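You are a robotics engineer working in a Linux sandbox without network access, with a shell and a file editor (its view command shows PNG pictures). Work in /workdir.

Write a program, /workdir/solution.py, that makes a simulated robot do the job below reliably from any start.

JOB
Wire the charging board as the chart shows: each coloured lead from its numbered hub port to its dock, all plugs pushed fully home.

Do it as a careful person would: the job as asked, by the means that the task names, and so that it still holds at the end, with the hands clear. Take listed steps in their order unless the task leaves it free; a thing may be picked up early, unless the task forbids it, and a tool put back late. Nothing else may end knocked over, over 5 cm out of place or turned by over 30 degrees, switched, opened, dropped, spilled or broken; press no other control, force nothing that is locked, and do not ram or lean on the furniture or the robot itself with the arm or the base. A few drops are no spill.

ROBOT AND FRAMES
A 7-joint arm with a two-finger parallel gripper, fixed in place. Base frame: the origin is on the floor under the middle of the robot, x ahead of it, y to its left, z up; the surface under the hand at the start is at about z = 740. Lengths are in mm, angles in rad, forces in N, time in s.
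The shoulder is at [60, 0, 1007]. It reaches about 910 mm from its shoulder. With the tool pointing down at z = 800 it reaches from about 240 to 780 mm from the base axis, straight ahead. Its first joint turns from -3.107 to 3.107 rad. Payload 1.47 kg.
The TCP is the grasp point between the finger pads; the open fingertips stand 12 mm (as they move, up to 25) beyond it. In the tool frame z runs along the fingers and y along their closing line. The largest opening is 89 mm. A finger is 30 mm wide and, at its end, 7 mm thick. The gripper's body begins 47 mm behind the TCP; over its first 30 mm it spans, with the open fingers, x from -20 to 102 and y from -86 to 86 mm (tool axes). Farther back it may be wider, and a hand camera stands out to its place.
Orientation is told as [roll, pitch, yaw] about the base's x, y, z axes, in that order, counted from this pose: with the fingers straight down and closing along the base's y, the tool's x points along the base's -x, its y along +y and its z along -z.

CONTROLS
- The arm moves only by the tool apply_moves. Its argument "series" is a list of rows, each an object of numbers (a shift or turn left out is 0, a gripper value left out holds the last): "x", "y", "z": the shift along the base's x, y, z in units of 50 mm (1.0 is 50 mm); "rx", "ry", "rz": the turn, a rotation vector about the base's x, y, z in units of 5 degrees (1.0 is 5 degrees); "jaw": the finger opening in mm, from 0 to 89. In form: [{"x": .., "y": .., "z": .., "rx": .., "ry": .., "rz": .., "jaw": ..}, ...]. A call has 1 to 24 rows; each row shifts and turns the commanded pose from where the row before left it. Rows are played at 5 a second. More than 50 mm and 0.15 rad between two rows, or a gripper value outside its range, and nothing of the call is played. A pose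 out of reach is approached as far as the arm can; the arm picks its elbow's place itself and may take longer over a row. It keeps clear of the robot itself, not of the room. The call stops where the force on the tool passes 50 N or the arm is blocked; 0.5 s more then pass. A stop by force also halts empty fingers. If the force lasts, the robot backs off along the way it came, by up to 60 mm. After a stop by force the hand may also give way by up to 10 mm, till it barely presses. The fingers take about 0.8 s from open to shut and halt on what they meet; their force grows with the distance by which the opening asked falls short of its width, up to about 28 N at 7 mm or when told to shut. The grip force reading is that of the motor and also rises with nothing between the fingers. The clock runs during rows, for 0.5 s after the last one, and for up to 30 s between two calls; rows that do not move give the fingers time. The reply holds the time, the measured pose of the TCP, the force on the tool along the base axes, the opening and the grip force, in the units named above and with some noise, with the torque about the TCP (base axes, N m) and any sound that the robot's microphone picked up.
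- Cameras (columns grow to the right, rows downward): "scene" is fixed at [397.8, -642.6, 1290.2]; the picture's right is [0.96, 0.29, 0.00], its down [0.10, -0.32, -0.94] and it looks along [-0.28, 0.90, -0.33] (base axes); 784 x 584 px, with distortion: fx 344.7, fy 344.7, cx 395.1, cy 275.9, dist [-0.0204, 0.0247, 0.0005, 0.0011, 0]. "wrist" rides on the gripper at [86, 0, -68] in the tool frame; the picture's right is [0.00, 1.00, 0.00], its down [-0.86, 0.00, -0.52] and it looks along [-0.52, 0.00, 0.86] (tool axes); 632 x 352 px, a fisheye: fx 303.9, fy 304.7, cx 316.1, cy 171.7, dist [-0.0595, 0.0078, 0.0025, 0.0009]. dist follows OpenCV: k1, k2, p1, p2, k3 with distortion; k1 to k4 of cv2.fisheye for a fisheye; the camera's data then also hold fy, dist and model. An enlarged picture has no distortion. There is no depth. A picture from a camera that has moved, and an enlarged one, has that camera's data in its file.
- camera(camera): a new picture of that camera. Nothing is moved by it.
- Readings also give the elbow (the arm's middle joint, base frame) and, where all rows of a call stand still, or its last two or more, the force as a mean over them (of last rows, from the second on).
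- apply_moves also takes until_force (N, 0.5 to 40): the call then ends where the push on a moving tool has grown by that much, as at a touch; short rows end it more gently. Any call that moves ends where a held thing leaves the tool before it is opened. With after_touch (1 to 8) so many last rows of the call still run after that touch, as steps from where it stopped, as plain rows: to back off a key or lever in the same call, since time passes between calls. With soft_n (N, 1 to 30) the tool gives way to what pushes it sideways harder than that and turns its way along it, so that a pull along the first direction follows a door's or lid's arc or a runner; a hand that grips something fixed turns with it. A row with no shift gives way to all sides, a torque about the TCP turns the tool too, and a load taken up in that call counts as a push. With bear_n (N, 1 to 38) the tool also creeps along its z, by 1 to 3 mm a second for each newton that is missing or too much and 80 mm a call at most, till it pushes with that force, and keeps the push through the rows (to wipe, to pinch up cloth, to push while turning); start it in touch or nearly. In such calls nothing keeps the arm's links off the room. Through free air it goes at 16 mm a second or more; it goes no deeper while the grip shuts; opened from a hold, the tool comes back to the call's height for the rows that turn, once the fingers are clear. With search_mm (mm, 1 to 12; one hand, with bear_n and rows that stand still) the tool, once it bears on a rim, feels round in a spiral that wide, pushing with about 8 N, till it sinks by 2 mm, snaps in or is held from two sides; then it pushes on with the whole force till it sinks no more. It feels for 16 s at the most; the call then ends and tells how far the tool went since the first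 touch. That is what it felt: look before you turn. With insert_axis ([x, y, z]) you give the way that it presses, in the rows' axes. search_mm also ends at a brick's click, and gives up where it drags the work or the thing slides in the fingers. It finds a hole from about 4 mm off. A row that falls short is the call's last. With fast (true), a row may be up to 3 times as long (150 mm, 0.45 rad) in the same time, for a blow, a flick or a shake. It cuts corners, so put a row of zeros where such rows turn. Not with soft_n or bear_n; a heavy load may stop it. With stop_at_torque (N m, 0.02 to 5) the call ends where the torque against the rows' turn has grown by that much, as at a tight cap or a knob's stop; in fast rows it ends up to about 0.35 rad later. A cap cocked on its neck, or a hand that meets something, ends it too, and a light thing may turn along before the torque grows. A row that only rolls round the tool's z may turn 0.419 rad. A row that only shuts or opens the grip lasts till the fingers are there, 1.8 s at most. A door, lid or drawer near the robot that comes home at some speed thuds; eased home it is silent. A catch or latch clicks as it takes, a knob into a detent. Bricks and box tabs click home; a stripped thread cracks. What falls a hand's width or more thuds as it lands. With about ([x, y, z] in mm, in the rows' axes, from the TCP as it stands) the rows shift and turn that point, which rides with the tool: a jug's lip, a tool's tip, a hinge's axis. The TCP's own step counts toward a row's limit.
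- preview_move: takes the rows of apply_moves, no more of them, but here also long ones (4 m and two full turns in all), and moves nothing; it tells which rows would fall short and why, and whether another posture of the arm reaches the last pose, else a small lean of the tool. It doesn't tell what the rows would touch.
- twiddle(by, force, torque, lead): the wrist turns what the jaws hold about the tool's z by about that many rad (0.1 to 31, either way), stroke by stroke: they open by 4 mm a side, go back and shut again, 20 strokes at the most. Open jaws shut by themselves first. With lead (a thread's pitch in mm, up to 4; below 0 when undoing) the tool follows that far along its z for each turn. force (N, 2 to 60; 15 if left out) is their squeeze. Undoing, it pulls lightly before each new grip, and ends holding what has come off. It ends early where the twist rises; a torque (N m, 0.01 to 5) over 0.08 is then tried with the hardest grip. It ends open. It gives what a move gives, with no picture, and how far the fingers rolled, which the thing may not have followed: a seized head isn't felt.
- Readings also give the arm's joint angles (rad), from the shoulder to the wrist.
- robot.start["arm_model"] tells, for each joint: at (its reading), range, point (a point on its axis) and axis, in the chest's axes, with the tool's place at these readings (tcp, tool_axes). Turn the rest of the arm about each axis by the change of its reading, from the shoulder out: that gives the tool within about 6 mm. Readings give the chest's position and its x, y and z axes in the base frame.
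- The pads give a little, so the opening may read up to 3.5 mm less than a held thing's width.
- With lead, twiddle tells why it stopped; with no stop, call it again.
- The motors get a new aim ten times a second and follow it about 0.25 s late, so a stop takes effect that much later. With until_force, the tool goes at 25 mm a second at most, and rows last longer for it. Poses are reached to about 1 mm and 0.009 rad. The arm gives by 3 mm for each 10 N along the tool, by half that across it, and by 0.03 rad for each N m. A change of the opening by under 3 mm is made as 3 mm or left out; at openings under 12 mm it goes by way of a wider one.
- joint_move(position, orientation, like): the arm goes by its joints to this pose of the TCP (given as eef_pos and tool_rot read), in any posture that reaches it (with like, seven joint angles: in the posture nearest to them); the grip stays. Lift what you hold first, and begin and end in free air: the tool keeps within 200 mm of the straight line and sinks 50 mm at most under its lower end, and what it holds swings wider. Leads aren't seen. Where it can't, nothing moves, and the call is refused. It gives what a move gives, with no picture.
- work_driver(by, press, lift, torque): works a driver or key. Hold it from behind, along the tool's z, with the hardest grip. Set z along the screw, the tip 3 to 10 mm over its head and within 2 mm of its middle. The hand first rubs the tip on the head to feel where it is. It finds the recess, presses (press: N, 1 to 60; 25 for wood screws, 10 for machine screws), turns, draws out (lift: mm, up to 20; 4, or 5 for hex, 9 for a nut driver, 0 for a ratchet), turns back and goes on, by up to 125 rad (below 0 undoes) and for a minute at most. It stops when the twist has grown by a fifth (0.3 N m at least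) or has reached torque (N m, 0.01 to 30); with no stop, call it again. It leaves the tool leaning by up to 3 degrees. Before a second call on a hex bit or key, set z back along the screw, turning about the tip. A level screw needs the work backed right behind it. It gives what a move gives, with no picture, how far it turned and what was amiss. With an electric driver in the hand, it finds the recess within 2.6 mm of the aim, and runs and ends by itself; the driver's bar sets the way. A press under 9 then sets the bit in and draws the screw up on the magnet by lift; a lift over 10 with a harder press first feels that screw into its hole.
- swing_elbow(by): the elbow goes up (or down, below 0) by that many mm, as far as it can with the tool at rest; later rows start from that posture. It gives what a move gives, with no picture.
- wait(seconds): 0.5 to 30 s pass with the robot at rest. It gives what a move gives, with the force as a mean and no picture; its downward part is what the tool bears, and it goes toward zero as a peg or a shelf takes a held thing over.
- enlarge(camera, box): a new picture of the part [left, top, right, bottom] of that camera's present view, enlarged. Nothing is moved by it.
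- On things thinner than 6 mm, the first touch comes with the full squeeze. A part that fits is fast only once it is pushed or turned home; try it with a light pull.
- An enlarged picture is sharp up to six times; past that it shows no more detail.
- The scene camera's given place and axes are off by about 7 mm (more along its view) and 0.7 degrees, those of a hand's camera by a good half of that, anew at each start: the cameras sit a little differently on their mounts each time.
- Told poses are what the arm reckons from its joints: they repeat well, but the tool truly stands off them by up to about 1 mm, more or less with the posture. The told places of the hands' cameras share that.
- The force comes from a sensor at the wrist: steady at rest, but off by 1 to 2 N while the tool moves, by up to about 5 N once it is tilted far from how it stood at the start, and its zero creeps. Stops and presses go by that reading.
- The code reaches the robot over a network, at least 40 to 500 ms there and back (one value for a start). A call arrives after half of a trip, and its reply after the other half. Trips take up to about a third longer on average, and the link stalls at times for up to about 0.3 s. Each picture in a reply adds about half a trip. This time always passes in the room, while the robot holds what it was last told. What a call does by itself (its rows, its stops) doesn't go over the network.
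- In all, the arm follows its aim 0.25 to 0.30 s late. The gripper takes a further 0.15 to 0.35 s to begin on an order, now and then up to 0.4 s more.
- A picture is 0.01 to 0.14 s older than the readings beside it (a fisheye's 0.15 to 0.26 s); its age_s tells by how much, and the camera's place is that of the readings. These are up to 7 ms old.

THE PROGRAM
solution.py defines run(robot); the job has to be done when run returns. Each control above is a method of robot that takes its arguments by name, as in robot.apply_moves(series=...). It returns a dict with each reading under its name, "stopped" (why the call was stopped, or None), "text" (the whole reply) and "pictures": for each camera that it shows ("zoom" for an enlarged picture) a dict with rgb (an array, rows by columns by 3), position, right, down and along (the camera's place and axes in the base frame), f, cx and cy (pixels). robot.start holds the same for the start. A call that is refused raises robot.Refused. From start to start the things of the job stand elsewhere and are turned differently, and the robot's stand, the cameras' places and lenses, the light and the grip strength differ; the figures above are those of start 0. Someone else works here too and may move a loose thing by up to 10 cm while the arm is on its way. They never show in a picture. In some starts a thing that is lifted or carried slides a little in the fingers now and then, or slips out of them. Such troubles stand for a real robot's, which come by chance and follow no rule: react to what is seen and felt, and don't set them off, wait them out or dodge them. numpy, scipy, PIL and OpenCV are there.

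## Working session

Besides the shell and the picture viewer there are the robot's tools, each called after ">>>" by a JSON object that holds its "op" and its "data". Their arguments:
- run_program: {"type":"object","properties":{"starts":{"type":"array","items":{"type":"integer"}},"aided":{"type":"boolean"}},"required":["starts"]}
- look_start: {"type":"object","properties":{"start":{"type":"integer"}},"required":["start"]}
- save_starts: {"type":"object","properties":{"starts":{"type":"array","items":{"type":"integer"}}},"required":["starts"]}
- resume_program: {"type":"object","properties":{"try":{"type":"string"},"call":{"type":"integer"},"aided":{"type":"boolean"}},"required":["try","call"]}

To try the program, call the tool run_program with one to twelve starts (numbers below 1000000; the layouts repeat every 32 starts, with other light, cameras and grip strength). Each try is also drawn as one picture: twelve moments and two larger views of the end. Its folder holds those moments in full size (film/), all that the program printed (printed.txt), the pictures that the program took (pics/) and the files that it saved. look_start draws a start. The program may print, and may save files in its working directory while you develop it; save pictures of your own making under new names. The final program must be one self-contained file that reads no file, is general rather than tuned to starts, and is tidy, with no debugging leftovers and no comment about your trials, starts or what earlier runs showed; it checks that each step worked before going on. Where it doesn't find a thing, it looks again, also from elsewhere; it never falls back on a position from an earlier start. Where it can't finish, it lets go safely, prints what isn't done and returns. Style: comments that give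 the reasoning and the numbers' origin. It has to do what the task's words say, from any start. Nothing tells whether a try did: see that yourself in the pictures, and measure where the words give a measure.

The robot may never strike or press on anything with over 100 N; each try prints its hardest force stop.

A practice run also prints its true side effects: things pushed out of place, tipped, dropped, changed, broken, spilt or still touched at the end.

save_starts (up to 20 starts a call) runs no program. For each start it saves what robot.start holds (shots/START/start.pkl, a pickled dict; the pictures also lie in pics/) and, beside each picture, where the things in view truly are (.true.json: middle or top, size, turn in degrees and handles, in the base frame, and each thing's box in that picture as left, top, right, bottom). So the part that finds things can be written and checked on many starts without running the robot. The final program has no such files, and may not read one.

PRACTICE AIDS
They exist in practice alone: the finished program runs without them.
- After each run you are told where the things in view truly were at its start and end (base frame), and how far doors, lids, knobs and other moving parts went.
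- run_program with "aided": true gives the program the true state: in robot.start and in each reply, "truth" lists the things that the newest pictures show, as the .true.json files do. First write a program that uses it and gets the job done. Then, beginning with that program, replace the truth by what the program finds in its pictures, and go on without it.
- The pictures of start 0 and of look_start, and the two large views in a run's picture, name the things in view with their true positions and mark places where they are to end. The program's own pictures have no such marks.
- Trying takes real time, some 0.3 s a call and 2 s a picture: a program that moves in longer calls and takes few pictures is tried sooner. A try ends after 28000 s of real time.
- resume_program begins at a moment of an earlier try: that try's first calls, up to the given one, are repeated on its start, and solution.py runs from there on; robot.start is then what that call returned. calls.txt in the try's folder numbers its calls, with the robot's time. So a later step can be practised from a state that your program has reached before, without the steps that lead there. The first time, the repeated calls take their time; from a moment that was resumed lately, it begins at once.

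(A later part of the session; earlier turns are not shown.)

```bash
cd /workdir; cat dev/src/60_survey.py
```

```text
class End:
    """One end of a lead, and the socket that it belongs in."""

    def __init__(self, colour, kind, u, name):
        self.colour, self.kind, self.u, self.name = colour, kind, u, name
        self.home = False
        self.other = None

    def __str__(self):
        return f"{self.colour} plug for {self.name}"

    def seated(self, board):
        return Plug(self.colour, self.kind, board.socket(self.u), attitude(board.yaw))


class Lead:
    """A lead's two ends, hub end first, and how the work on it has gone."""

    def __init__(self, port, colour, dock):
        self.colour = colour
        self.ends = (End(colour, USB_A, PORTS[port], f"port {port}"),
                     End(colour, USB_C if abs(DOCKS[dock]) < 200 else BARREL, DOCKS[dock], f"the {dock}"))
        self.ends[0].other, self.ends[1].other = self.ends[::-1]
        self.steps = self.troubles = 0


GRIP = 21.0


class Grasp:
    """Where the fingers come down on the table, their heading and their opening."""

    def __init__(self, point, yaw, opening):
        self.point, self.yaw, self.opening = at_height(point, TABLE), yaw, opening

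    def area(self, alongs, sides):
        return grid(self.point, heading(self.yaw), np.array(alongs), heading(self.yaw + np.pi / 2), np.array(sides))

    def tcp(self, tilt):
        """The TCP's place when the fingertips touch the table."""
        return self.point + UP * 15 * abs(np.sin(tilt)) + attitude(self.yaw, tilt)[:, 2] * FINGERTIP


def grasp_of(plug):
    return Grasp(plug.along(-GRIP), plug.yaw, (plug.kind.height if plug.on_side else plug.kind.width) + 10)


class Survey:
    """A map of the leads on the table before the board, at 1 mm a pixel."""

    US = span(-500, 500, 1)
    NS = span(-330, 10, 1)
    STATIONS = (-270, 0, 270)

    def __init__(self, views, board, ends, failed):
        self.board, self.views, self.failed = board, views, failed
        self.points = grid(board.point(0, 0, TABLE + 4), board.u, self.US, board.n, self.NS)
        self.edge = self.table_edge(views[1])
        self.seated = {}
        for end in ends:
            plug = end.seated(board).fitted(views[self.station(end.u)], IN_SOCKET)
            if plug.support > (0.35 if end.home else 0.6):
                self.seated[end] = plug
        maps = [view.sample(self.points, view.colours, cv2.INTER_NEAREST) for view in views]
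        self.colours = np.choose(self.station(self.US), maps)
        self.colours[self.NS > -1] = 0
        self.plugs = {}
        for colour in COLOURS:
            loose = [end for end in ends if end.colour == colour and end not in self.seated]
            if loose:
                self.assign(loose, [plug for view, u in zip(views, self.STATIONS) for plug in self.spot(view, u, loose)])

    def station(self, u):
        return np.argmin([abs(u - station) for station in self.STATIONS], axis=0)

    def table_edge(self, view):
        _, saturation, value = hsv(view.sample(self.points[:, abs(self.US) < 150]))
        grey = ((saturation < 0.22) & (value > 0.6 * np.median(value))).mean(axis=1) > 0.5
        return self.NS[np.argmax(np.cumsum(0.5 - grey))]

    def cells(self, points):
        """Row and column of the map for each point."""
        u, n, _ = np.moveaxis(self.board.local(points), -1, 0)
        return (np.clip(np.round(n - self.NS[0]).astype(int), 0, len(self.NS) - 1),
                np.clip(np.round(u - self.US[0]).astype(int), 0, len(self.US) - 1))

    def spot(self, view, station, loose):
        """Plugs of a lead in one view: thick places of its colour, tried with a template and then fitted."""
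        colour = loose[0].colour
        colours = view.colours.copy()
        for plug in self.seated.values():
            colours[cv2.dilate(plug.silhouette(view), np.ones((7, 7), np.uint8)) > 0] = 9
        colours = view.sample(self.points, colours, cv2.INTER_NEAREST)
        own = (colours == COLOURS[colour]).astype(np.float32)
        cover = np.maximum(own, 0.4 * (colours > 0))
        thick = (cv2.blur(own, (9, 9)) > 0.7) & (abs(self.US - station) < 160 + abs(self.US) // 4) & (self.NS[:, None] < 0)
        middles = self.points[::2, ::2][thick[::2, ::2]]
        if not len(middles):
            return []
        inside = list(product(range(-12, 13, 3), (-4, 0, 4))) + list(product(range(-27, -14, 2), (-1, 1)))
        outside = (list(product((17, 19), (-4, -2, 0, 2, 4))) + list(product((-25, -22, -19), (-8, -6, 6, 8)))
                   + list(product((-10, -3, 3, 10), (-12, 12))))
        yaws = np.radians(np.arange(0, 360, 7.5))
        scores = np.zeros((len(yaws), len(middles)))
        for score, yaw in zip(scores, yaws):
            for offsets, seen, weight in ((inside, cover, 1.0), (outside, own, -0.7)):
                score += weight * seen[self.cells(middles[:, None] + offsets @ attitude(yaw)[:, :2].T)].mean(axis=1)
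        found = []
        while scores.max() > 0.6 and len(found) < 5:
            i, j = np.unravel_index(scores.argmax(), scores.shape)
            front = middles[j] + heading(yaws[i]) * BODY / 2
            found.append(lying(colour, [end.kind for end in loose], front, yaws[i], view))
            scores[np.ix_(np.cos(yaws - yaws[i]) > 0, np.linalg.norm(middles - middles[j], axis=1) < 14)] = 0
        return found

    def assign(self, loose, found):
        taken = []
        for plug in sorted(found, key=lambda plug: -plug.support):
            end = next(end for end in loose if end.kind is plug.kind)
            if plug.support > 0.5 and end not in self.plugs and all(np.linalg.norm(plug.middle - t) > 10 for t in taken):
                self.plugs[end] = plug
                taken.append(plug.middle)

    def beside(self, colour, other):
        """The cells of one lead that adjoin the other."""
        near = cv2.dilate((self.colours == COLOURS[other]).astype(np.uint8), np.ones((7, 7), np.uint8))
        return (self.colours == COLOURS[colour]) & (near > 0)

    def lies_under(self, colour, other):
        """Whether the other lead crosses over this one, which then shows in pieces that end at it."""
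        _, pieces, stats, _ = cv2.connectedComponentsWithStats((self.colours == COLOURS[colour]).astype(np.uint8))
        return np.sum(stats[np.unique(pieces[self.beside(colour, other)]), cv2.CC_STAT_AREA] > 30) > 1

    def trace(self, plug):
        """Points 4 mm apart, from a plug's front along its cable for as long as that can be followed."""
        own = np.maximum(self.colours == COLOURS[plug.colour], 0.6 * (self.colours > 0))
        own = cv2.GaussianBlur(own, (0, 0), 1.2)
        path = [at_height(plug.along(-x), TABLE) for x in span(0, BODY + 8, 4)]
        yaw, turns = plug.yaw + np.pi, span(-0.6, 0.6, 0.06)
        while len(path) < (CABLE_LENGTH + BODY) / 4:
            ways = np.array([heading(yaw + turn) for turn in turns])
            scores = own[self.cells(path[-1] + ways[:, None] * span(3, 13, 2)[:, None])].mean(axis=1) - 0.3 * turns ** 2
            if scores.max() < 0.35:
                break
            yaw += turns[scores.argmax()]
            path.append(path[-1] + 4 * heading(yaw))

    def reachable(self, grasp):
        """Whether the hand gets there past the board, the things on it and the seated plugs."""
        half = grasp.opening / 2
        knuckles = self.board.local(grasp.area((-15, 15), (-half - 52, half + 52)))
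        body = self.board.local(grasp.area((-103, 55), (-86, 86)))
        u, n, _ = self.board.local(grasp.area((-17, 0, 17), span(-half - 34, half + 34, 4))).T
        return (knuckles[..., 1].max() < -3 and body[..., 1].max() < 36 + 40 * abs(np.sin(2 * (grasp.yaw - self.board.yaw)))
                and self.board.local(grasp.point)[1] > self.edge + 4 and radius(grasp.point) < 700
                and not any(np.any((abs(u - end.u) < 11) & (n > -48)) for end in self.seated))

    def open_to(self, grasp, colour):
        """Whether the fingers would come down on the bare table, with that lead alone between them."""
        if any(np.linalg.norm(grasp.point - point) < 10 for point in self.failed) or not self.reachable(grasp):
            return False
        sides = span(-grasp.opening / 2 - 8, grasp.opening / 2 + 8, 1)
        seen = self.colours[self.cells(grasp.area(span(-17, 17, 1), sides))]
        own = (seen == COLOURS[colour]) & (abs(sides) < grasp.opening / 2 - 1)[:, None]
        return np.sum((seen > 0) & ~own) < 8

    def can_grip(self, end):
        return end in self.plugs and self.open_to(grasp_of(self.plugs[end]), end.colour)

    def pinch_at(self, point, yaw, width, colour):
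        """The narrowest free grasp on a lead that runs through the point along yaw, or None."""
        ways = product((10, 18, 28), (0, 0.3, -0.3, 0.55, -0.55), (0, np.pi))
        grasps = (Grasp(point, yaw + twist + flip, width + gap) for gap, twist, flip in ways)
        return next((grasp for grasp in grasps if self.open_to(grasp, colour)), None)

    def pinches(self, end, dice):
        """Free grasps on a lead, each with the path from the plug to it where that could be followed."""
        found = []
        path = self.trace(self.plugs[end]) if end in self.plugs else []
        for i in range(5, len(path) - 4):
            chord = path[i - 4] - path[i + 4]
            grasp = self.pinch_at(path[i], np.arctan2(chord[1], chord[0]), end.kind.width if i < 12 else CABLE, end.colour)
            if grasp is not None:
                found.append((grasp, path[:i + 1]))
            if len(found) > 24:
                break
        if found:
            return found[::4]
        own = self.points[self.colours == COLOURS[end.colour]]
        for point in dice.permutation(own)[:60]:
            near = own[np.linalg.norm(own - point, axis=1) < 12]
            way = np.linalg.svd(near - near.mean(axis=0), full_matrices=False)[2][0]
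            grasp = self.pinch_at(near.mean(axis=0), np.arctan2(way[1], way[0]), CABLE, end.colour)
            if grasp is not None and self.board.local(point)[1] < -70:
                return [(grasp, None)]
        return []

    def room(self, gone):
        """For each cell, how far it is from the board, the table's edge and the leads, but for what is gone."""
        room = cv2.distanceTransform(((self.colours == 0) | gone).astype(np.uint8), cv2.DIST_L2, 3)
        return np.minimum(room, np.minimum(-55 - self.NS, self.NS - self.edge)[:, None])

    def places(self, margin, away=90):
        """Points of the table, 10 mm apart, that the arm reaches with ease."""
        places = self.points[::10, ::10].reshape(-1, 3) - 4 * UP
        u, n, _ = self.board.local(places).T
        return places[(abs(u) < 450) & (n < -away) & (n > self.edge + margin) & (radius(places) < 650)]

    def landing(self, end, dice):
        """Where the lead's other plug is to lie once this end is plugged in."""
        places = self.places(70, 125)
        room = self.room(self.colours == COLOURS[end.colour])[self.cells(places)]
        chord = np.linalg.norm(places - self.board.point(end.u, -40, TABLE), axis=1)
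        onward = np.linalg.norm(places - self.board.point(end.other.u, -150, TABLE), axis=1)
        scores = (np.minimum(room, 70) - 0.5 * np.maximum(chord - 330, 0) - 0.25 * np.maximum(250 - chord, 0)
                  - 0.02 * onward + dice.normal(0, 1, len(places)))
        log('  landing', self.board.local(places[scores.argmax()]), f'room {room[scores.argmax()]:.0f} chord {chord[scores.argmax()]:.0f}') #DEV
        return places[scores.argmax()]

    def plan_pull(self, ends, dice):
        """A pinch on a lead and a place to draw it to, such that one of these plugs comes to lie in the clear."""
        places = self.places(60)
        plans = []
        for end in ends:
            own = self.colours == COLOURS[end.colour]
            tether = np.linalg.norm(places - self.board.point(end.other.u, -40, TABLE), axis=1) * (end.other in self.seated)
            for grasp, path in self.pinches(end, dice):
                way = places - grasp.point
                distance = np.linalg.norm(way, axis=1) + 1e-6
                if path is None:
                    scores = np.minimum(self.room(own)[self.cells(places)], 50) / 2 - 0.2 * abs(distance - 150) - np.maximum(tether - 250, 0)
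                else:
                    stretch = cv2.polylines(np.zeros_like(self.colours), [np.array(self.cells(path)[::-1], np.int32).T], False, 1, 40)
                    room = self.room(own & (stretch > 0))
                    length = 4.0 * (len(path) - 6)
                    back = path[5] - places
                    apart = np.linalg.norm(back, axis=1, keepdims=True) + 1e-6
                    stiff = np.exp(-(length / 90) ** 2)
                    ends_at = stiff * (path[5] + way) + (1 - stiff) * (places + back * np.minimum(length / apart, 1))
                    along = way @ (path[-1] - path[-5]) / (16 * distance)
                    scores = (np.minimum(room[self.cells(ends_at)], 50) + 0.3 * np.minimum(room[self.cells(places)], 25)
                              - 0.04 * distance - 0.04 * length + 15 * np.minimum(along - 0.3, 0) - 100 * (distance < 40)
                              - 0.2 * np.maximum(distance - 220, 0) - np.maximum(tether + length - CABLE_LENGTH + 50, 0))
                scores += dice.normal(0, 1.5, len(places))
                plans.append((scores.max(), grasp, places[scores.argmax()]))
        if not plans:
            raise Trouble(f"the {ends[0].colour} lead has no free place to take hold of")
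        return max(plans, key=lambda plan: plan[0])[1:]

    def plan_drag(self, lead, other, dice):
        """A grasp on a plug, and a place so far off that its whole lead comes out from under the other."""
        ends = [end for end in lead.ends if self.can_grip(end)]
        if not ends:
            return self.plan_pull(lead.ends, dice)
        places = self.places(70, 120)
        crossing = self.points[self.beside(lead.colour, other.colour)].mean(axis=0)
        room = self.room(self.colours == COLOURS[lead.colour])[self.cells(places)]
        scores = np.minimum(room, 45) + 0.3 * np.minimum(np.linalg.norm(places - crossing, axis=1), 500)
        return grasp_of(self.plugs[ends[0]]), places[(scores + dice.normal(0, 1, len(places))).argmax()]
```

```bash
cd /workdir; cat dev/src/70_job.py
```

```text
TILT = 0.14
HOIST_TILT = 0.7
HANG = 490.0
GAP = 1.5


class Job:
    def __init__(self, hand, board, wiring):
        self.hand, self.board = hand, board
        self.leads = [Lead(port, colour, dock) for port, (colour, dock) in wiring.items()]
        self.ends = [end for lead in self.leads for end in lead.ends]
        self.dice = np.random.default_rng(0)
        self.failed = []
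        self.grasp = None
        self.on_top = None

    def work(self):
        aside = np.zeros(3)
        for _ in range(80):
            lead = None
            try:
                survey = self.survey(aside)
                lead = self.choose(survey)
                dev_survey(self, survey, [lead.colour] if lead else []) #DEV
                if lead is None:
                    return
                lead.steps += 1
                self.advance(lead, survey)
                aside = np.zeros(3)
            except Trouble as trouble:
                print(trouble)
                log('TROUBLE', trouble) #DEV
                if lead is not None:
                    lead.troubles += 1
                if self.grasp is not None:
                    self.failed.append(self.grasp.point)
                self.let_go()
                aside = self.dice.uniform(-1, 1, 3) * [40, 20, 20]

    def lying_on(self, lead, survey):
        """The leads that lie across this one, where neither is held by a socket."""
        loose = [other for other in self.leads if not any(end in survey.seated for end in other.ends)]
        return [other for other in loose if lead in loose and other is not lead and survey.lies_under(lead.colour, other.colour)]

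    def choose(self, survey):
        """The lead to go on with, or None."""
        over = {lead: self.lying_on(lead, survey) for lead in self.leads}

        def rank(lead):
            begun = any(end in survey.seated for end in lead.ends)
            woven = any(lead in over[other] for other in over[lead])
            nearness = [self.board.local(survey.plugs[end].middle)[1] for end in lead.ends if end in survey.plugs]
            return (-(lead.steps // 8), begun, woven, woven and any(map(survey.can_grip, lead.ends)),
                    not over[lead], lead.steps > 0, max(nearness, default=-400))

        return max((lead for lead in self.leads if lead.steps < 20 and not all(end.home for end in lead.ends)),
                   key=rank, default=None)

    def advance(self, lead, survey):
        """Take the next step with a lead."""
        for end in lead.ends:
            if end in survey.seated and not end.home:
                return self.press_again(end, survey.seated[end])
        for other in self.lying_on(lead, survey):
            log('drag from under', other.colour) #DEV
            return self.pull(*survey.plan_drag(lead, other, self.dice))
        loose = [end for end in lead.ends if end not in survey.seated]
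        free = [end for end in loose[::-1 if lead.troubles % 2 else 1] if survey.can_grip(end)]
        if not free:
            return self.pull(*survey.plan_pull(loose, self.dice))
        end = min(free, key=lambda end: survey.plugs[end].on_side)
        plug = self.examine(end, survey.plugs[end])
        if plug.on_side:
            return self.tip_over(plug)
        held = self.pick(plug)
        if len(loose) == 1 or self.on_top is lead:
            self.carry(end)
        else:
            self.hoist(end, survey)
            self.on_top = lead
        self.connect(end, held)

    def survey(self, aside):
        hand, board = self.hand, self.board
        self.grasp = None
        self.back_off()
        u = board.local(hand.pos)[0]
        hand.move(board.point(np.clip(u, -270, 270), -180, TABLE + 340), settle=0)
        views = {}
        for station in sorted(Survey.STATIONS, reverse=bool(u > 0)):
            lookout = board.point(*(aside + [station, -180, TABLE + 340]))
            yaw = hand.unwound(lookout, board.yaw + np.pi)
            if not views:
                hand.swing(lookout, yaw, -0.31)
            if not hand.move(lookout, yaw, -0.31, jaw=89, settle=2):
                raise Trouble("the arm does not get to its lookout")
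            views[station] = hand.zoom(board.point(station, -150, TABLE), 230)
        survey = Survey([views[u] for u in Survey.STATIONS], board, self.ends, self.failed)
        for end in self.ends:
            plug = survey.seated.get(end)
            end.home = end.home and plug is not None and board.local(plug.front)[1] > -GAP and abs(wrap(plug.yaw - board.yaw)) < 0.13
        return survey

    def back_off(self):
        """Straight up from among the leads, then away from the things on the board."""
        hand = self.hand
        u, n, z = self.board.local(hand.pos)
        if z < TABLE + 95:
            hand.move(at_height(hand.pos, TABLE + 95), step=12, settle=0)
        if n > -130:
            hand.move(self.board.point(u, -140, max(z, TABLE + 130)), settle=0)

    def upright(self):
        """Get out of an awkward posture, if there is room for it."""
        hand = self.hand
        _, n, z = self.board.local(hand.pos)
        if z > TABLE + 150 and n < -110 or z > TABLE + 330:
            hand.swing(hand.pos, hand.yaw, hand.tilt)

    def socket_yaw(self, end):
        return self.hand.unwound(self.board.socket(end.u), self.board.yaw)

    def hover(self, grasp, tilt, height=70):
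        hand = self.hand
        self.grasp = grasp
        above = grasp.tcp(tilt) + height * UP
        yaw = hand.unwound(above, grasp.yaw)
        u, n, _ = self.board.local(above)
        high = self.board.point(np.clip(u, -350, 350), min(n, -170), TABLE + 260)
        hand.swing(high, yaw + bearing(high) - bearing(above), tilt)
        if not hand.move(above, yaw, tilt, jaw=grasp.opening, step=25, settle=2):
            raise Trouble("the arm does not get over the lead")

    def close_on(self, grasp, tilt):
        """Feel for the table and shut the fingers just above it."""
        hand = self.hand
        low = grasp.tcp(tilt)
        hand.move(low + 50 * UP, hand.nearest(grasp.yaw), tilt, jaw=grasp.opening, settle=0)
        if hand.move(low + 6 * UP, hand.nearest(grasp.yaw), tilt, step=5, until_force=2.5):
            hand.move(low - 4 * UP, hand.nearest(grasp.yaw), tilt, step=1.5, until_force=2.5)
        height = hand.pos[2] - low[2]
        log('  touch', f'{height:.1f}', (hand.pos - low) @ hand.axes) #DEV
        if height > 2.2:
            raise Trouble(f"the fingers met something {height:.0f} mm above the table")
        hand.shift(UP, settle=1)
        hand.set_jaw(0, 5)
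        log('  grip', hand.width, hand.reply['finger_force']) #DEV
        if hand.width < 1.5:
            raise Trouble("the fingers shut on nothing")

    def guarded(self, pos, yaw=None, tilt=None, **options):
        """Move with a lead in hand; stop before a snag could draw a seated plug."""
        hand = self.hand
        width, stopped_at = hand.width, None
        while True:
            arrived = hand.move(pos, yaw, tilt, step=20, until_force=4, **options)
            if hand.width < max(width / 2, 1.5):
                raise Trouble("the lead slipped out of the fingers")
            if arrived:
                return
            log('  stop', self.board.local(hand.pos), hand.force, hand.width, (hand.reply["stopped"] or "")[:70]) #DEV
            if stopped_at is not None and np.linalg.norm(hand.pos - stopped_at) < 40:
                raise Trouble("the move with the lead is held up")
            stopped_at = hand.pos
            if not hand.reply["stopped"]:
                self.upright()

    def let_go(self):
        """Lay down what the fingers hold, away from the board, and open them."""
        hand, board = self.hand, self.board
        if 1.5 < hand.width < 21 and hand.reply["finger_force"] > 5:
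            u, n, z = board.local(hand.pos)
            if z > TABLE + FINGERTIP + 8:
                self.upright()
                if n > -110:
                    hand.move(board.point(u, -110, z), step=10, until_force=15)
                if z > TABLE + 100:
                    along = np.sign(u) * max(z - TABLE - 250, 0)
                    low = board.point(u - along, np.clip(n, -170, -110), TABLE + 80)
                    hand.move(low, hand.carried(low), TILT, step=20, until_force=15)
                hand.move(at_height(hand.pos, TABLE + FINGERTIP - 2), step=5, until_force=2.5)
            hand.set_jaw(hand.width + 9)
        elif hand.width < 12:
            hand.set_jaw(14)
        self.back_off()

    def pull(self, grasp, place):
        hand = self.hand
        log('pull', self.board.local(grasp.point), f'{np.degrees(wrap(grasp.yaw - self.board.yaw)):.0f} {grasp.opening:.0f}', self.board.local(place)) #DEV
        self.hover(grasp, 0.0)
        self.close_on(grasp, 0.0)
        lift = 25 + np.linalg.norm(place - grasp.point) / 15
        self.guarded(hand.pos + lift * UP)
        self.guarded(at_height(place, hand.pos[2]), hand.carried(place))
        self.let_go()

    def examine(self, end, plug):
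        """Hover over a plug and find its pose anew from close by."""
        hand = self.hand
        log('connect', end) #DEV
        self.hover(grasp_of(plug), TILT)
        view = hand.zoom(plug.middle, 40)
        dump('h', view, self.board) #DEV
        before = plug #DEV
        plug = lying(end.colour, [end.kind, end.other.kind], plug.front, plug.yaw, view)
        log('  hover', plug.kind.name, f'{plug.support:.2f}', self.board.local(plug.middle), plug.middle - before.middle, np.degrees([plug.rise, plug.roll])) #DEV
        if plug.support < 0.6 or plug.kind is not end.kind:
            raise Trouble(f"the {end} is not where it was seen")
        return plug

    def tip_over(self, plug):
        """Roll a plug that lies on its narrow side past its balance, and let it fall flat."""
        hand, board = self.hand, self.board
        self.close_on(grasp_of(plug), 0.0)
        self.guarded(hand.pos + 18 * UP)
        u, n, z = board.local(hand.pos)
        tips = board.point(u, min(n, -140), z - FINGERTIP)
        self.guarded(tips + FINGERTIP * UP)
        roll = self.dice.choice([-0.8, 0.8])
        log('  tip over', roll) #DEV
        self.guarded(tips + attitude(hand.yaw, 0, roll)[:, 2] * FINGERTIP, roll=roll)
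        hand.set_jaw(hand.width + 14)
        hand.move(hand.pos + 50 * hand.axes[:, 2], roll=roll, step=10)
        self.failed.append(self.grasp.point)

    def pick(self, plug):
        """Grip a plug by its body and lift it; returns its pose in the hand."""
        hand = self.hand
        self.close_on(grasp_of(plug), TILT)
        held = self.gripped(plug)
        self.guarded(hand.pos + 40 * UP)
        return held

    def hoist(self, end, survey):
        """Lift the lead till it hangs free, and lay it down on top of the others on the way to the socket."""
        hand, board = self.hand, self.board
        side = np.sign(bearing(board.socket(end.u)) - np.pi - self.socket_yaw(end))

        def over(spot, height):
            yaw = bearing(spot) - np.pi - side * hand.EASY_TURN
            return spot + 40 * heading(yaw) + height * UP, yaw

        places = survey.places(80, 165)
        start = places[np.linalg.norm(places - hand.pos, axis=1).argmin()]
        self.guarded(start + 250 * UP, hand.carried(start))
        hand.swing(*over(start, 250), 0.3)
        self.guarded(*over(start, HANG + 55), HOIST_TILT)
        landing = survey.landing(end, self.dice)
        yaw = over(landing, 0)[1]
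        ahead = heading(yaw + np.clip(wrap(board.yaw - yaw), -0.45, 0.45))
        self.guarded(*over(landing - 30 * ahead, HANG + 55), HOIST_TILT)
        self.guarded(*over(landing - 30 * ahead, HANG), HOIST_TILT)
        self.guarded(*over(landing + 70 * ahead, HANG - 70), HOIST_TILT)
        lane = board.point(end.u, -190, TABLE)
        height = HANG - 70 - np.linalg.norm(landing + 70 * ahead - lane)
        self.guarded(*over(lane, max(height, 150)), 0.3)

    def carry(self, end):
        """Take a plug over the other leads to the front of its socket, with slack in its own."""
        hand, board = self.hand, self.board
        u, n, _ = board.local(hand.pos)
        u, n = np.array([u - end.other.u, n + 40]) * min(1, 300 / np.hypot(u - end.other.u, n + 40)) + [end.other.u, -40]
        for place in (board.point(u, min(n, -140), TABLE + 200), board.point(end.u, -140, TABLE + 170)):
            self.guarded(place, hand.carried(place))
        hand.swing(hand.pos, self.socket_yaw(end), TILT)

    def gripped(self, plug):
        hand = self.hand
        if abs(hand.width - plug.kind.width) > 0.8:
            raise Trouble(f"the grip on the {plug.colour} plug reads {hand.width} mm")
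        held = plug.seen_from(hand.pos, hand.axes)
        return Plug(plug.colour, plug.kind, held.front * [1, 0, 1], attitude(0, held.rise))

    def press_again(self, end, plug):
        """Take hold of a plug that is in its socket, but askew or not fully home, and push it in straight."""
        hand = self.hand
        log('press again', end, self.board.local(plug.front)) #DEV
        grasp, height = grasp_of(plug), SOCKET_Z - TABLE - 5
        grasp.yaw = self.board.yaw
        self.hover(grasp, TILT, height + 40)
        if not hand.move(grasp.tcp(TILT) + height * UP, step=5, settle=3, until_force=4):
            raise Trouble(f"the fingers do not get round the {end}")
        zero = hand.force
        hand.set_jaw(0, 5)
        held = self.gripped(plug)
        socket = self.board.socket(end.u)
        hand.shift(-self.offset(held, socket)[0] * self.board.u, 3, settle=1)
        self.push(end, held, socket, zero)
        hand.set_jaw(end.kind.width + 9)
        end.home = True

    def connect(self, end, held):
        hand, board = self.hand, self.board
        socket = board.socket(end.u)
        self.guarded(self.place_for(held, socket - 60 * board.n + 40 * UP), self.socket_yaw(end), tilt_for(held))
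        self.guarded(self.place_for(held, socket - 25 * board.n + 25 * UP))
        self.guarded(self.place_for(held, socket - 16 * board.n))
        for across, up in ((0, 0), (0, 0), (0, 1), (0, -1), (1, 0), (-1, 0)):
            held, target, ray = self.sight(end, held)
            target = target + ray * self.feel_face(held, target) + across * board.u + up * UP
            self.set_tip(held, target - 5 * board.n, step=4)
            self.set_tip(held, target - 3 * board.n)
            self.set_tip(held, target - 1.5 * board.n, settle=3)
            if self.push(end, held, target, hand.force):
                hand.set_jaw(end.kind.width + 9)
                end.home = True
                return
            hand.shift(-12 * board.n, 4, settle=1)
        raise Trouble(f"the {end} does not go in")

    def place_for(self, held, tip):
        """The TCP's place that puts the held plug's tip there, square to the board."""
        return tip - attitude(self.board.yaw, tilt_for(held)) @ held.tip

    def set_tip(self, held, tip, **options):
        return self.hand.move(self.place_for(held, tip), self.hand.nearest(self.board.yaw), tilt_for(held), **options)

    def sight(self, end, held):
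        """From one picture: how the plug sits in the hand, where its socket is, and the line of sight."""
        hand, board = self.hand, self.board
        socket = board.socket(end.u)
        for _ in range(3):
            self.set_tip(held, socket - 10 * board.n, step=5, settle=2, until_force=4)
            view = hand.zoom(socket - 25 * board.n, 30)
            dump('s', view, board) #DEV
            plug = in_fingers(held.placed(hand.pos, hand.axes), view)
            before = held #DEV
            held = plug.seen_from(hand.pos, hand.axes)
            seen = find_socket(view, board, end.u, 4)
            log('  sight', f'{plug.support:.2f}', held.tip, held.tip - before.tip, f'{np.degrees(plug.rise):.1f}', None if seen is None else board.local(seen) - [end.u, 0, SOCKET_Z], hand.width, np.round(hand.reply['joint angles'], 1)) #DEV
            if plug.support < 0.6 or abs(held.rise + tilt_for(held)) > 0.08 or held.front[0] < 17:
                raise Trouble(f"the {end} has slid in the fingers")
            if seen is not None and np.linalg.norm(plug.tip + 10 * board.n - seen) < 2.5:
                return held, seen, (seen - view.centre) / ((seen - view.centre) @ board.n)
        raise Trouble(f"the socket for the {end} is not to be seen")

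    def offset(self, held, target):
        """The tip's place from target, along the board's axes."""
        tip = held.placed(self.hand.pos, self.hand.axes).tip
        return self.board.local(tip) - self.board.local(target)

    def feel_face(self, held, target):
        """How much farther than reckoned the tip goes till it touches the face above the socket."""
        hand, board = self.hand, self.board
        self.set_tip(held, target + 8 * UP - 6 * board.n, step=4)
        self.set_tip(held, target + 8 * UP - 4 * board.n, settle=3)
        zero = hand.force #DEV
        hand.shift(11 * board.n, 22, until_force=2.5)
        hand.shift(1.5 * board.n, settle=2)
        deeper = self.offset(held, target)[1]
        log('  face', self.offset(held, target), f'{(hand.force - zero) @ board.n:.1f}') #DEV
        hand.shift(-6 * board.n, 2)
        if deeper > 6:
            raise Trouble("the tip did not meet the face where it should")
        return deeper

    def push(self, end, held, target, zero):
        hand, board = self.hand, self.board
        axes = np.array([board.u, board.n, UP])
        hand.heard = ""
        trace = [self.offset(held, target)] #DEV
        for _ in range(24):
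            side, push, lift = axes @ (hand.force - zero) * [1, -1, 1]
            depth = self.offset(held, target)[1]
            trace.append(f"{depth:.1f}/{push:.0f}" + '*' * ('snap' in hand.heard)) #DEV
            if "snap" in hand.heard and push > 15 or push > 38 or push > 14 and depth < 1.0 or depth > end.kind.tip + 3:
                break
            hand.shift(np.array([0.3 * side, 2.2 if push > 2 else 1.2, 0.3 * lift + 0.4 * (push > 2)]) @ axes, settle=1)
        for _ in range(4):
            side, push, lift = axes @ (hand.force - zero)
            if max(abs(side), abs(push), abs(lift)) < 2:
                break
            hand.shift(np.array([0.3 * side, 0.45 * push + 0.17 * lift, 0.3 * lift + 0.17 * push]) @ axes, 2, settle=1)
        log('  push', *trace, 'end', self.offset(held, target), axes @ (hand.force - zero)) #DEV
        return "snap" in hand.heard


def tilt_for(held):
    """The hand's tilt that levels the held plug, as far as the hand's body stays off the docks."""
    return np.clip(-held.rise, 0.05, 0.3)


def run(robot):
    hand = Hand(robot)
    board = locate_board(hand)
    log('mount', hand.mount[:3], hand.mount[3:] * 100, board.origin, np.degrees(board.yaw)) #DEV
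    wiring = {1: ("blue", "face brush"), 2: ("orange", "toothbrush"), 3: ("green", "flosser"), 4: ("red", "lash curler")}
    job = Job(hand, board, wiring)
    job.work()
    print('rounds', ROUND[0], 'left', [str(e) for e in job.ends if not e.home]) #DEV
```

```bash
cd /workdir; cat dev/src/40_board.py dev/src/45_locate.py dev/src/50_plugs.py; cat dev/hooks.py dev/build.sh dev/sv.py
```

```text
class Board:
    """The board's frame: u to the right along it, n into its faces, from the hub's middle."""

    def __init__(self, x, y, yaw):
        self.yaw = yaw
        self.origin = np.array([x, y, 0.0])
        self.u, self.n = heading(yaw - np.pi / 2), heading(yaw)

    def point(self, u, n, z):
        return self.origin + u * self.u + n * self.n + z * UP

    def local(self, points):
        return (np.asarray(points) - self.origin) @ np.array([self.u, self.n, UP]).T

    def socket(self, u):
        return self.point(u, 0, SOCKET_Z)


def spot_board(views):
    """The board's rough pose and a score from 0 to 1, by its white, black and wooden parts."""
    step = 5.0
    xs = span(-900, 1000, step)
    layers = [(BOX_TOP, [(u, 40, 4, 36) for u in DOCKS.values()], "white", 0.3),
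              (BOX_TOP, [(0, 78, 4, 70)], "black", 0.3),
              (PLANK_TOP - 5, [(u, 12, 0, 8) for u in (-360, -235, -105, 105, 235, 360)], "wood", 0.2),
              (SOCKET_Z, [(u, 40, -2, 2) for u in DOCKS.values()], "white", 0.1),
              (TABLE, [(0, 370, -45, -10)], "grey", 0.1)]
    maps = []
    for z, _, kind, _ in layers:
        points = grid(z * UP, heading(0), xs, heading(np.pi / 2), xs)
        votes = [(v.sample(points, surface_map(v.rgb, kind)), v.sample(points).max(-1) > 0) for v in views]
        maps.append(sum(v for v, _ in votes) / np.maximum(sum(seen for _, seen in votes), 1).astype(np.float32))
    best = (-1.0, None)
    offsets = span(-400, 400, step)
    around = grid(np.zeros(3), heading(0), offsets, heading(np.pi / 2), offsets)
    for yaw in np.radians(np.arange(0, 360, 2)):
        u, n, _ = np.moveaxis(Board(0, 0, yaw).local(around), -1, 0)
        score = 0
        for seen, (_, patches, _, weight) in zip(maps, layers):
            kernel = sum((abs(u - middle) <= half) & (n >= near) & (n <= far) for middle, half, near, far in patches)
            score = score + weight * cv2.filter2D(seen, -1, kernel / kernel.sum(), borderType=cv2.BORDER_CONSTANT)
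        score[points @ heading(yaw) < 300] = 0
        row, column = np.unravel_index(score.argmax(), score.shape)
        if score[row, column] > best[0]:
            best = (score[row, column], Board(xs[column], xs[row], yaw))
    return best


def surface_map(rgb, kind):
    hue, saturation, value = hsv(rgb)
    plain = (saturation < 0.25) & (value > 0.25)
    value = value / np.median(value[plain])
    return {"white": np.clip((value - 0.95) / 0.25, 0, 1) * (saturation < 0.3),
            "black": (value < 0.6) & (value > 0.05) & (saturation < 0.35),
            "wood": (abs(hue - 35) < 12) & (saturation > 0.35),
            "grey": plain & (abs(value - 0.9) < 0.3)}[kind].astype(np.float32)


def find_socket(view, board, u, reach):
    """Where on the face the socket expected at u appears, within reach (mm), or None."""
    step = 0.125
    half = 8.5 if u in PORTS.values() else 6.5 if abs(u) < 200 else 5.25
    a, b = np.meshgrid(span(-half, half, step), span(-5, 5, step))
    if u in PORTS.values():
        pattern = np.exp(-np.maximum(abs(a) - 7.1, abs(b) - 3.25) ** 2 / 0.4)
    elif abs(u) < 200:
        pattern = np.clip(2 * np.maximum(abs(a) - 5.0, abs(b) - 2.1), -1, 1)
    else:
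        pattern = np.clip(2 * (np.hypot(a, b) - 3.6), -1, 1)
    face = grid(board.socket(u), board.u, span(-half - reach, half + reach, step), UP, span(-5 - reach, 5 + reach, step))
    grey = cv2.cvtColor(view.sample(face), cv2.COLOR_RGB2GRAY).astype(np.float32)
    match = cv2.matchTemplate(grey, pattern.astype(np.float32), cv2.TM_CCOEFF_NORMED)
    _, score, _, (column, row) = cv2.minMaxLoc(match)
    if score < (0.55 if u in PORTS.values() else 0.8):
        return None
    return face[row + a.shape[0] // 2, column + a.shape[1] // 2]


def fit_board(sightings, board):
    """The board's pose, the wrist camera's mounting error and the misfit (mm) of each sighting."""
    def misfit(x):
        guess, out = Board(*x[:3]), []
        for view, u, pixel in sightings:
            view.remount(x[3:])
            socket = guess.socket(u)
            out.extend((view.project(socket) - pixel) * view.scale(socket))
        prior = (x - start) / [30, 30, 0.1, 4, 4, 4, 0.007, 0.007, 0.007]
        return np.r_[out, 0.2 * prior]

    start = np.r_[board.origin[:2], board.yaw, np.zeros(6)]
    fit = least_squares(misfit, start, loss="soft_l1", f_scale=0.3, x_scale=[1, 1, .003, 1, 1, 1, .003, .003, .003])
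    return Board(*fit.x[:3]), fit.x[3:], np.hypot(*fit.fun[:-9].reshape(-1, 2).T)


def locate_board(hand):
    """Find the board roughly, then fit it and the wrist camera's mount to its sockets."""
    views = [View(picture) for picture in hand.robot.start["pictures"].values()]
    score, board = spot_board(views)
    hand.move(at_height(hand.pos, max(hand.pos[2], 1090)), jaw=89)
    ahead = bearing(board.origin if score > 0.55 else hand.pos)
    for turn in (0.0, 0.6, -0.6, 1.2, -1.2):
        lookout = at_height(SHOULDER + 330 * heading(ahead + turn), 1090)
        hand.move(lookout, hand.unwound(lookout, ahead + turn - 0.25), 0.15)
        view = hand.look()
        score, board = spot_board([view])
        if score > 0.65:
            hand.white = white_of(view.rgb)
            try:
                return sight_sockets(hand, board)
            except Trouble as trouble:
                print(trouble)
                hand.move(at_height(hand.pos - 60 * board.n, 1090), tilt=0.15)
    raise Trouble("the charging board was not found")


def sight_sockets(hand, board):
    tour = [(0.0, -0.35, 0.5, 100, 90), (-170.0, 0.0, 0.3, 100, 110), (-300.0, 0.3, 0.5, 90, 90),
            (0.0, -0.7, 0.15, 80, 110), (170.0, -0.7, 0.5, 90, 90), (300.0, -0.85, 0.3, 100, 110),
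            (0.0, 0.8, 0.3, 130, 110)]
    sightings = []
    hand.move(board.point(0, -180, TABLE + 200), hand.unwound(board.origin, board.yaw - 0.35, 0.1), 0.3)
    for u, turn, tilt, back, height in tour:
        place = at_height(board.socket(u) - back * heading(board.yaw + turn), TABLE + height)
        yaw = hand.unwound(place, board.yaw + turn, 0.3)
        if abs(yaw - hand.yaw) > np.pi:
            hand.move(board.point(u, -180, TABLE + 130), yaw, tilt)
        hand.move(place, yaw, tilt, settle=2)
        view = hand.zoom(board.socket(u), 35 if u else 75)
        for socket in [u] if u else PORTS.values():
            seen = find_socket(view, board, socket, 16)
            if seen is not None:
                sightings.append((view, socket, view.project(seen)))
        if sightings:
            board, hand.mount, misfit = fit_board(sightings, board)
    good = [s for s, miss in zip(sightings, misfit) if miss < 0.7] if sightings else []
    if len(good) < 7 or len({view for view, _, _ in good}) < 4:
        raise Trouble(f"only {len(good)} sightings of sockets agree")
    board, hand.mount, _ = fit_board(good, board)
    return board


BODY = 28.0
RELIEF = 10.0
CABLE = 4.0
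CABLE_LENGTH = 420.0
MIRRORED = 0.5


def cone(front, front_radius, rear, rear_radius):
    angles = np.linspace(0, 2 * np.pi, 16, endpoint=False)
    return np.array([[x, radius * np.cos(a), radius * np.sin(a)]
                     for x, radius in ((front, front_radius), (rear, rear_radius)) for a in angles])


class Kind:
    """The shape of a plug: its coloured body and strain relief, each as a convex set of points."""

    def __init__(self, name, width, height, tip):
        self.name, self.width, self.height, self.tip = name, width, height, tip
        if width == height:
            body = cone(0, width / 2, -BODY, width / 2)
        else:
            corners = np.array(list(product((-1, 1), repeat=3))) * (np.array([BODY, width, height]) / 2 - 1.9)
            rounding = np.array([d for d in product((-1, 0, 1), repeat=3) if any(d)])
            rounding = 1.9 * rounding / np.linalg.norm(rounding, axis=1, keepdims=True)
            body = (corners[:, None] + rounding).reshape(-1, 3) - [BODY / 2, 0, 0]
        self.parts = [body, cone(-BODY, 4.2, -BODY - RELIEF, 2.7)]


USB_A = Kind("USB-A", 17.0, 10.0, 9.0)
USB_C = Kind("USB-C", 13.0, 10.0, 6.0)
BARREL = Kind("barrel", 11.5, 11.5, 10.0)


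class Plug:
    """A plug's pose: the middle of its body's front face and its axes (ahead, left, up)."""

    def __init__(self, colour, kind, front, axes, support=0.0):
        self.colour, self.kind, self.front, self.axes, self.support = colour, kind, front, axes, support
        self.yaw = np.arctan2(axes[1, 0], axes[0, 0])
        self.rise = np.arcsin(axes[2, 0])
        self.roll = np.arctan2(axes[2, 1], axes[2, 2])
        self.on_side = abs(self.roll) > np.pi / 4
        self.middle = self.along(-BODY / 2)
        self.tip = self.along(kind.tip)

    def along(self, x):
        return self.front + x * self.axes[:, 0]

    def placed(self, pos, axes):
        """This pose, given in a frame at pos with those axes, in the outer frame."""
        return Plug(self.colour, self.kind, pos + axes @ self.front, axes @ self.axes, self.support)

    def seen_from(self, pos, axes):
        return self.placed(-pos @ axes, axes.T)

    def silhouette(self, view):
        mask = np.zeros(view.colours.shape, np.uint8)
        for part in self.kind.parts:
            corners = np.clip(view.project(self.front + part @ self.axes.T), -2000, 2000)
            cv2.fillConvexPoly(mask, cv2.convexHull(np.round(corners * 8).astype(np.int32)), 1, shift=3)
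        return mask

    def fitted(self, view, spread, gripped=False):
        """The pose near this one at which the plug's outline lies on the edges of its colour.

        spread tells how far it may differ: along and about its own three axes (mm, rad).
        The result's support is the part of its outline that lies on such edges.
        """
        scale = view.scale(self.middle)
        other = (view.colours != COLOURS[self.colour]) & (view.colours > 0)
        other = cv2.dilate(other.astype(np.uint8), np.ones((5, 5), np.uint8)) > 0
        own = view.colours == COLOURS[self.colour]
        chromas = view.chroma[own & (self.silhouette(view) > 0)]
        if len(chromas) < 20:
            return Plug(self.colour, self.kind, self.front, self.axes)
        edge = rim((own & (view.chroma > MIRRORED * np.median(chromas))).astype(np.uint8)) & ~other

        def pose(x):
            axes = self.axes @ Rotation.from_rotvec(x[3:] * spread[3:]).as_matrix()
            return self.middle + self.axes @ (x[:3] * spread[:3]) + axes[:, 0] * BODY / 2, axes

        def distances(x, pixels):
            front, axes = pose(x)
            outlines = [view.project(front + part @ axes.T) for part in self.kind.parts]
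            return scale * (0.5 + np.min([hull_distance(pixels, outline) for outline in outlines], axis=0))

        def misfit(x, pixels, soft):
            return np.r_[soft * np.arctan(distances(x, pixels) / soft) * 30 / np.sqrt(len(pixels)), x]

        def usable(x, mask):
            pixels = np.argwhere(mask)[:, ::-1]
            if not gripped:
                return pixels
            front, axes = pose(x)
            half = self.kind.width / 2 - 1.2
            between = np.array(list(product((12, -BODY - RELIEF), (-half, half), (0,))))
            return pixels[hull_distance(pixels, view.project(front + between @ axes.T)) < 0]

        x = np.zeros(6)
        for gate, soft in ((6.0, 1.5), (3.0, 0.6), (1.0, 0.15)):
            pixels = usable(x, edge)
            near = pixels[abs(distances(x, pixels)) < gate]
            if len(near) < 20:
                return Plug(self.colour, self.kind, self.front, self.axes)
            near = near[::len(near) // 300 + 1]
            x = least_squares(misfit, x, args=(near, max(soft, scale / 2)), max_nfev=12).x
        plug = Plug(self.colour, self.kind, *pose(x))
        columns, rows = usable(x, rim(plug.silhouette(view))).T
        away = cv2.distanceTransform((~edge).astype(np.uint8), cv2.DIST_L2, 3)
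        plug.support = np.sum(away[rows, columns] < max(0.4 / scale, 1.2)) / max(len(rows), 1)
        return plug


def rim(mask):
    return mask > cv2.erode(mask, np.ones((3, 3), np.uint8))


def hull_distance(pixels, points):
    """How far each pixel lies outside the convex hull of the points (below 0: inside)."""
    corners = points[cv2.convexHull(points.astype(np.float32), returnPoints=False)[:, 0]]
    sides = np.roll(corners, -1, axis=0) - corners
    normals = sides[:, ::-1] * [1, -1] / (np.hypot(*sides.T)[:, None] + 1e-9)
    return (pixels @ normals.T - (corners * normals).sum(1)).max(1)


ON_TABLE = np.array([6.0, 6.0, 1.0, 0.1, 0.05, 0.3])
IN_HAND = np.array([3.0, 3.0, 2.0, 0.005, 0.15, 0.005])
IN_SOCKET = np.array([3.0, 3.0, 0.3, 0.02, 0.02, 0.15])


def lying(colour, kinds, front, yaw, view):
    """The kind of plug, flat or on its side, that best fits the picture near that place."""
    guesses = [Plug(colour, kind, at_height(front, TABLE + height / 2), attitude(yaw, 0, roll))
               for kind in kinds for height, roll in {kind.width: np.pi / 2, kind.height: 0.0}.items()]
    return max((guess.fitted(view, ON_TABLE) for guess in guesses),
               key=lambda plug: plug.support - 0.05 * abs(plug.roll))


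def in_fingers(plug, view):
    """The pose of a gripped plug, which may have slid along the pads since it was last seen."""
    fits = []
    for slide in (0, 4, -4, 8, -8):
        fits.append(Plug(plug.colour, plug.kind, plug.along(slide), plug.axes).fitted(view, IN_HAND, gripped=True))
        if fits[-1].support > 0.9:
            break
    return max(fits, key=lambda fit: fit.support)


import pickle, time
np.set_printoptions(precision=1,suppress=True,linewidth=250)
LOG=open('log.txt','w'); ROUND=[0]; SEEN={}
def log(*a): print(*a,file=LOG,flush=True)
def pack(v): return dict(pictures={'x':v.picture},centre=v.centre,axes=v.axes,tool=v.tool)
def dump(name,v,board):
    name=f'{ROUND[0]:02d}{name}'; SEEN[name]=SEEN.get(name,-1)+1
    pickle.dump(dict(pack(v),board=(*board.origin[:2],board.yaw),white=HAND[0].white,pos=HAND[0].pos,hand=HAND[0].axes),open(f'{name}{SEEN[name]}.pkl','wb'))
HAND=[None]
_init=Hand.__init__
def _i(self,robot): HAND[0]=self; _init(self,robot)
Hand.__init__=_i
def dev_survey(job,survey,todo):
    ROUND[0]+=1
    for v in survey.views: dump('v',v,job.board)
    pickle.dump([e.home for e in job.ends],open(f'{ROUND[0]:02d}home.pk','wb'))
    log(f'--- {ROUND[0]} t={job.hand.reply["clock"]:.0f} edge {survey.edge} next: {todo[0] if todo else None}; seated',*[f'{p.support:.2f}/{job.board.local(p.front)[1]:+.1f}/{np.degrees(wrap(p.yaw-job.board.yaw)):.0f}' for p in survey.seated.values()],'POP'*('pop' in job.hand.heard))
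    log('   ',' '.join(f"{e.colour[0]}{'AB'[e.kind is not USB_A]}:"+('?' if e not in survey.plugs else '{:.0f},{:.0f},{:.0f}'.format(*job.board.local(survey.plugs[e].middle)[:2],np.degrees(wrap(survey.plugs[e].yaw-job.board.yaw)))+f'({survey.plugs[e].support:.2f}'+'S'*int(survey.plugs[e].on_side)+')') for e in job.ends if not e.home))

_move=Hand.move
def _m(self,pos,yaw=None,tilt=None,**k):
    q0=np.round(self.reply['joint angles'],2).tolist(); ok=_move(self,pos,yaw,tilt,**k)
    if not ok and not ('until_force' in k and 'force' in (self.reply['stopped'] or '')):
        log('  SHORT',self.pos-pos,None if yaw is None else round(self.yaw-yaw,2),q0,np.round(self.reply['joint angles'],2).tolist(),self.reply['elbow'][2],self.reply['stopped'])
    return ok
Hand.move=_m
_run=run
def run(robot):
    global locate_board
    if RESUME:
        d=pickle.load(open(RESUME[0]+f'/{RESUME[1]:02d}v0.pkl','rb')); homes=pickle.load(open(RESUME[0]+f'/{RESUME[1]:02d}home.pk','rb'))
        st=pickle.load(open(f'/workdir/shots/{RESUME[2]}/start.pkl','rb'))
        def _j(self,robot):
            HAND[0]=self
            class R: start=st
            _init(self,R); self.robot=robot; self.read(robot.start); self.white=d['white']
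            p=d['pictures']['x']; told=np.array([p[k] for k in('right','down','along')])
            self.mount=np.r_[(d['centre']-p['position'])@d['tool'],Rotation.from_matrix(d['axes'].T@told).as_rotvec()@d['tool']]
        Hand.__init__=_j; locate_board=lambda hand: Board(*d['board']); ROUND[0]=RESUME[1]-1
        _w=Job.work
        def w(self):
            for e,h in zip(self.ends,homes): e.home=h
            _w(self)
        Job.work=w
    _run(robot)
_sv=Job.survey
def _s(self,aside):
    if ROUND[0]>=STOP: raise SystemExit
    log(f'@ {self.hand.reply["clock"]:.1f}'); return _sv(self,aside)
Job.survey=_s

_sw=Hand.swing
def _w2(self,pos,yaw,tilt):
    q0=np.round(self.reply['joint angles'],1); t=self.reply['clock']; w=self.width; _sw(self,pos,yaw,tilt)
    if np.linalg.norm(self.pos-pos)>4 or self.reply['stopped'] or abs(q0[2])>1 or abs(self.reply['joint angles'][2])>.4: log('  SWING',self.pos-pos,q0,np.round(self.reply['joint angles'],1),f"{self.reply['clock']-t:.1f}",self.reply['stopped'])
Hand.swing=_w2
# usage: build.sh [RUNDIR ROUND [STOP]]
cd /workdir; cat dev/src/*.py dev/hooks.py > solution.py
if [ -n "$1" ]; then echo "RESUME=('/workdir/runs/$1',$2,${1##*start}); STOP=${3:-99}" >> solution.py
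 t=$(grep -B1 "^--- $2 " runs/$1/log.txt | head -1 | cut -c3-); grep " $t s" runs/$1/calls.txt
else echo "RESUME=None; STOP=99" >> solution.py; fi
python3 -m py_compile solution.py
import sys,glob,pickle,os,re
for f in sorted(glob.glob('dev/src/[1-7]*.py')): exec(''.join(l for l in open(f) if '#DEV' not in l))
np.set_printoptions(precision=1,suppress=True,linewidth=200)
WIR={1: ("blue", "face brush"), 2: ("orange", "toothbrush"), 3: ("green", "flosser"), 4: ("red", "lash curler")}
def loadv(f):
    d=pickle.load(open(f,'rb')); v=View(d['pictures']['x'],white=d['white']); v.centre=d['centre']; v.axes=d['axes']; v.tool=d['tool']; v.pos=d['pos']; v.hand=d['hand']; return v,Board(*d['board'])
def ends_of(D,k):
    ends=Job(None,None,WIR).ends
    for e,h in zip(ends,pickle.load(open(f'{D}/{k:02d}home.pk','rb'))): e.home=h
    return ends
def survey_of(D,k):
    V=[loadv(f'{D}/{k:02d}v{i}.pkl') for i in range(3)]; return Survey([v for v,_ in V],V[0][1],ends_of(D,k),[])
def ortho(D,k,step=1.6):
    V=[loadv(f'{D}/{k:02d}v{i}.pkl') for i in range(3)]; b=V[0][1]; us=span(-500,500,step); ns=span(-330,30,step)[::-1]
    G=grid(b.point(0,0,744),b.u,us,b.n,ns); near=np.argmin([abs(us-u) for u in Survey.STATIONS],0)
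    im=np.choose(near[None,:,None],[v.sample(G,cv2.GaussianBlur(v.rgb,(0,0),step*.5)) for v,_ in V])[:,:,::-1].copy()
    px=lambda u,n:(int((u+500)/step),int((30-n)/step))
    blk=[t for t in open(D+'/log.txt').read().split('--- ')[1:] if t.startswith(f'{k} ')]
    if blk:
        m=re.search(r'pull \[(.*?)\] (\S+) (\S+) \[(.*?)\]',blk[0])
        if m:
            a,c=[list(map(float,m.group(i).split())) for i in(1,4)]; cv2.arrowedLine(im,px(*a[:2]),px(*c[:2]),(255,255,255),1,cv2.LINE_AA,tipLength=.1)
        m=re.search(r'landing \[(.*?)\]',blk[0])
        if m: cv2.circle(im,px(*map(float,m.group(1).split()[:2])),5,(255,255,255),1,cv2.LINE_AA)
        m=re.search(r'connect (.*)',blk[0]) or re.search(r'next: (.*?);',blk[0]); cv2.putText(im,m.group(1).replace(' plug for','')+(' TROUBLE' if 'TROUBLE' in blk[0] else ''),(80,im.shape[0]-6),0,.45,(255,255,255),1,cv2.LINE_AA)
    cv2.putText(im,f'{D.split("start")[1][-4:]}:{k}',(3,im.shape[0]-6),0,.45,(0,255,255),1,cv2.LINE_AA); return im
if __name__=='__main__':
    ims=[]; step=float(os.environ.get('STEP',1.6)); C=int(os.environ.get('C',3))
    for a in sys.argv[1:]:
        D,_,ks=a.partition(':'); D=D if '/' in D else sorted(glob.glob(f'runs/*_start{D}'))[-1]
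        allk=sorted(int(os.path.basename(f)[:2]) for f in glob.glob(D+'/*home.pk'))
        ks=allk if not ks else [k for p in ks.split(',') for k in (range(int(p.split('-')[0]),int(p.split('-')[-1])+1)) if k in allk]
        ims+=[ortho(D,k,step) for k in ks]
    while len(ims)%C: ims.append(ims[0]*0)
    cv2.imwrite('dev/v.jpg',np.vstack([np.hstack(ims[i:i+C]) for i in range(0,len(ims),C)]))
```

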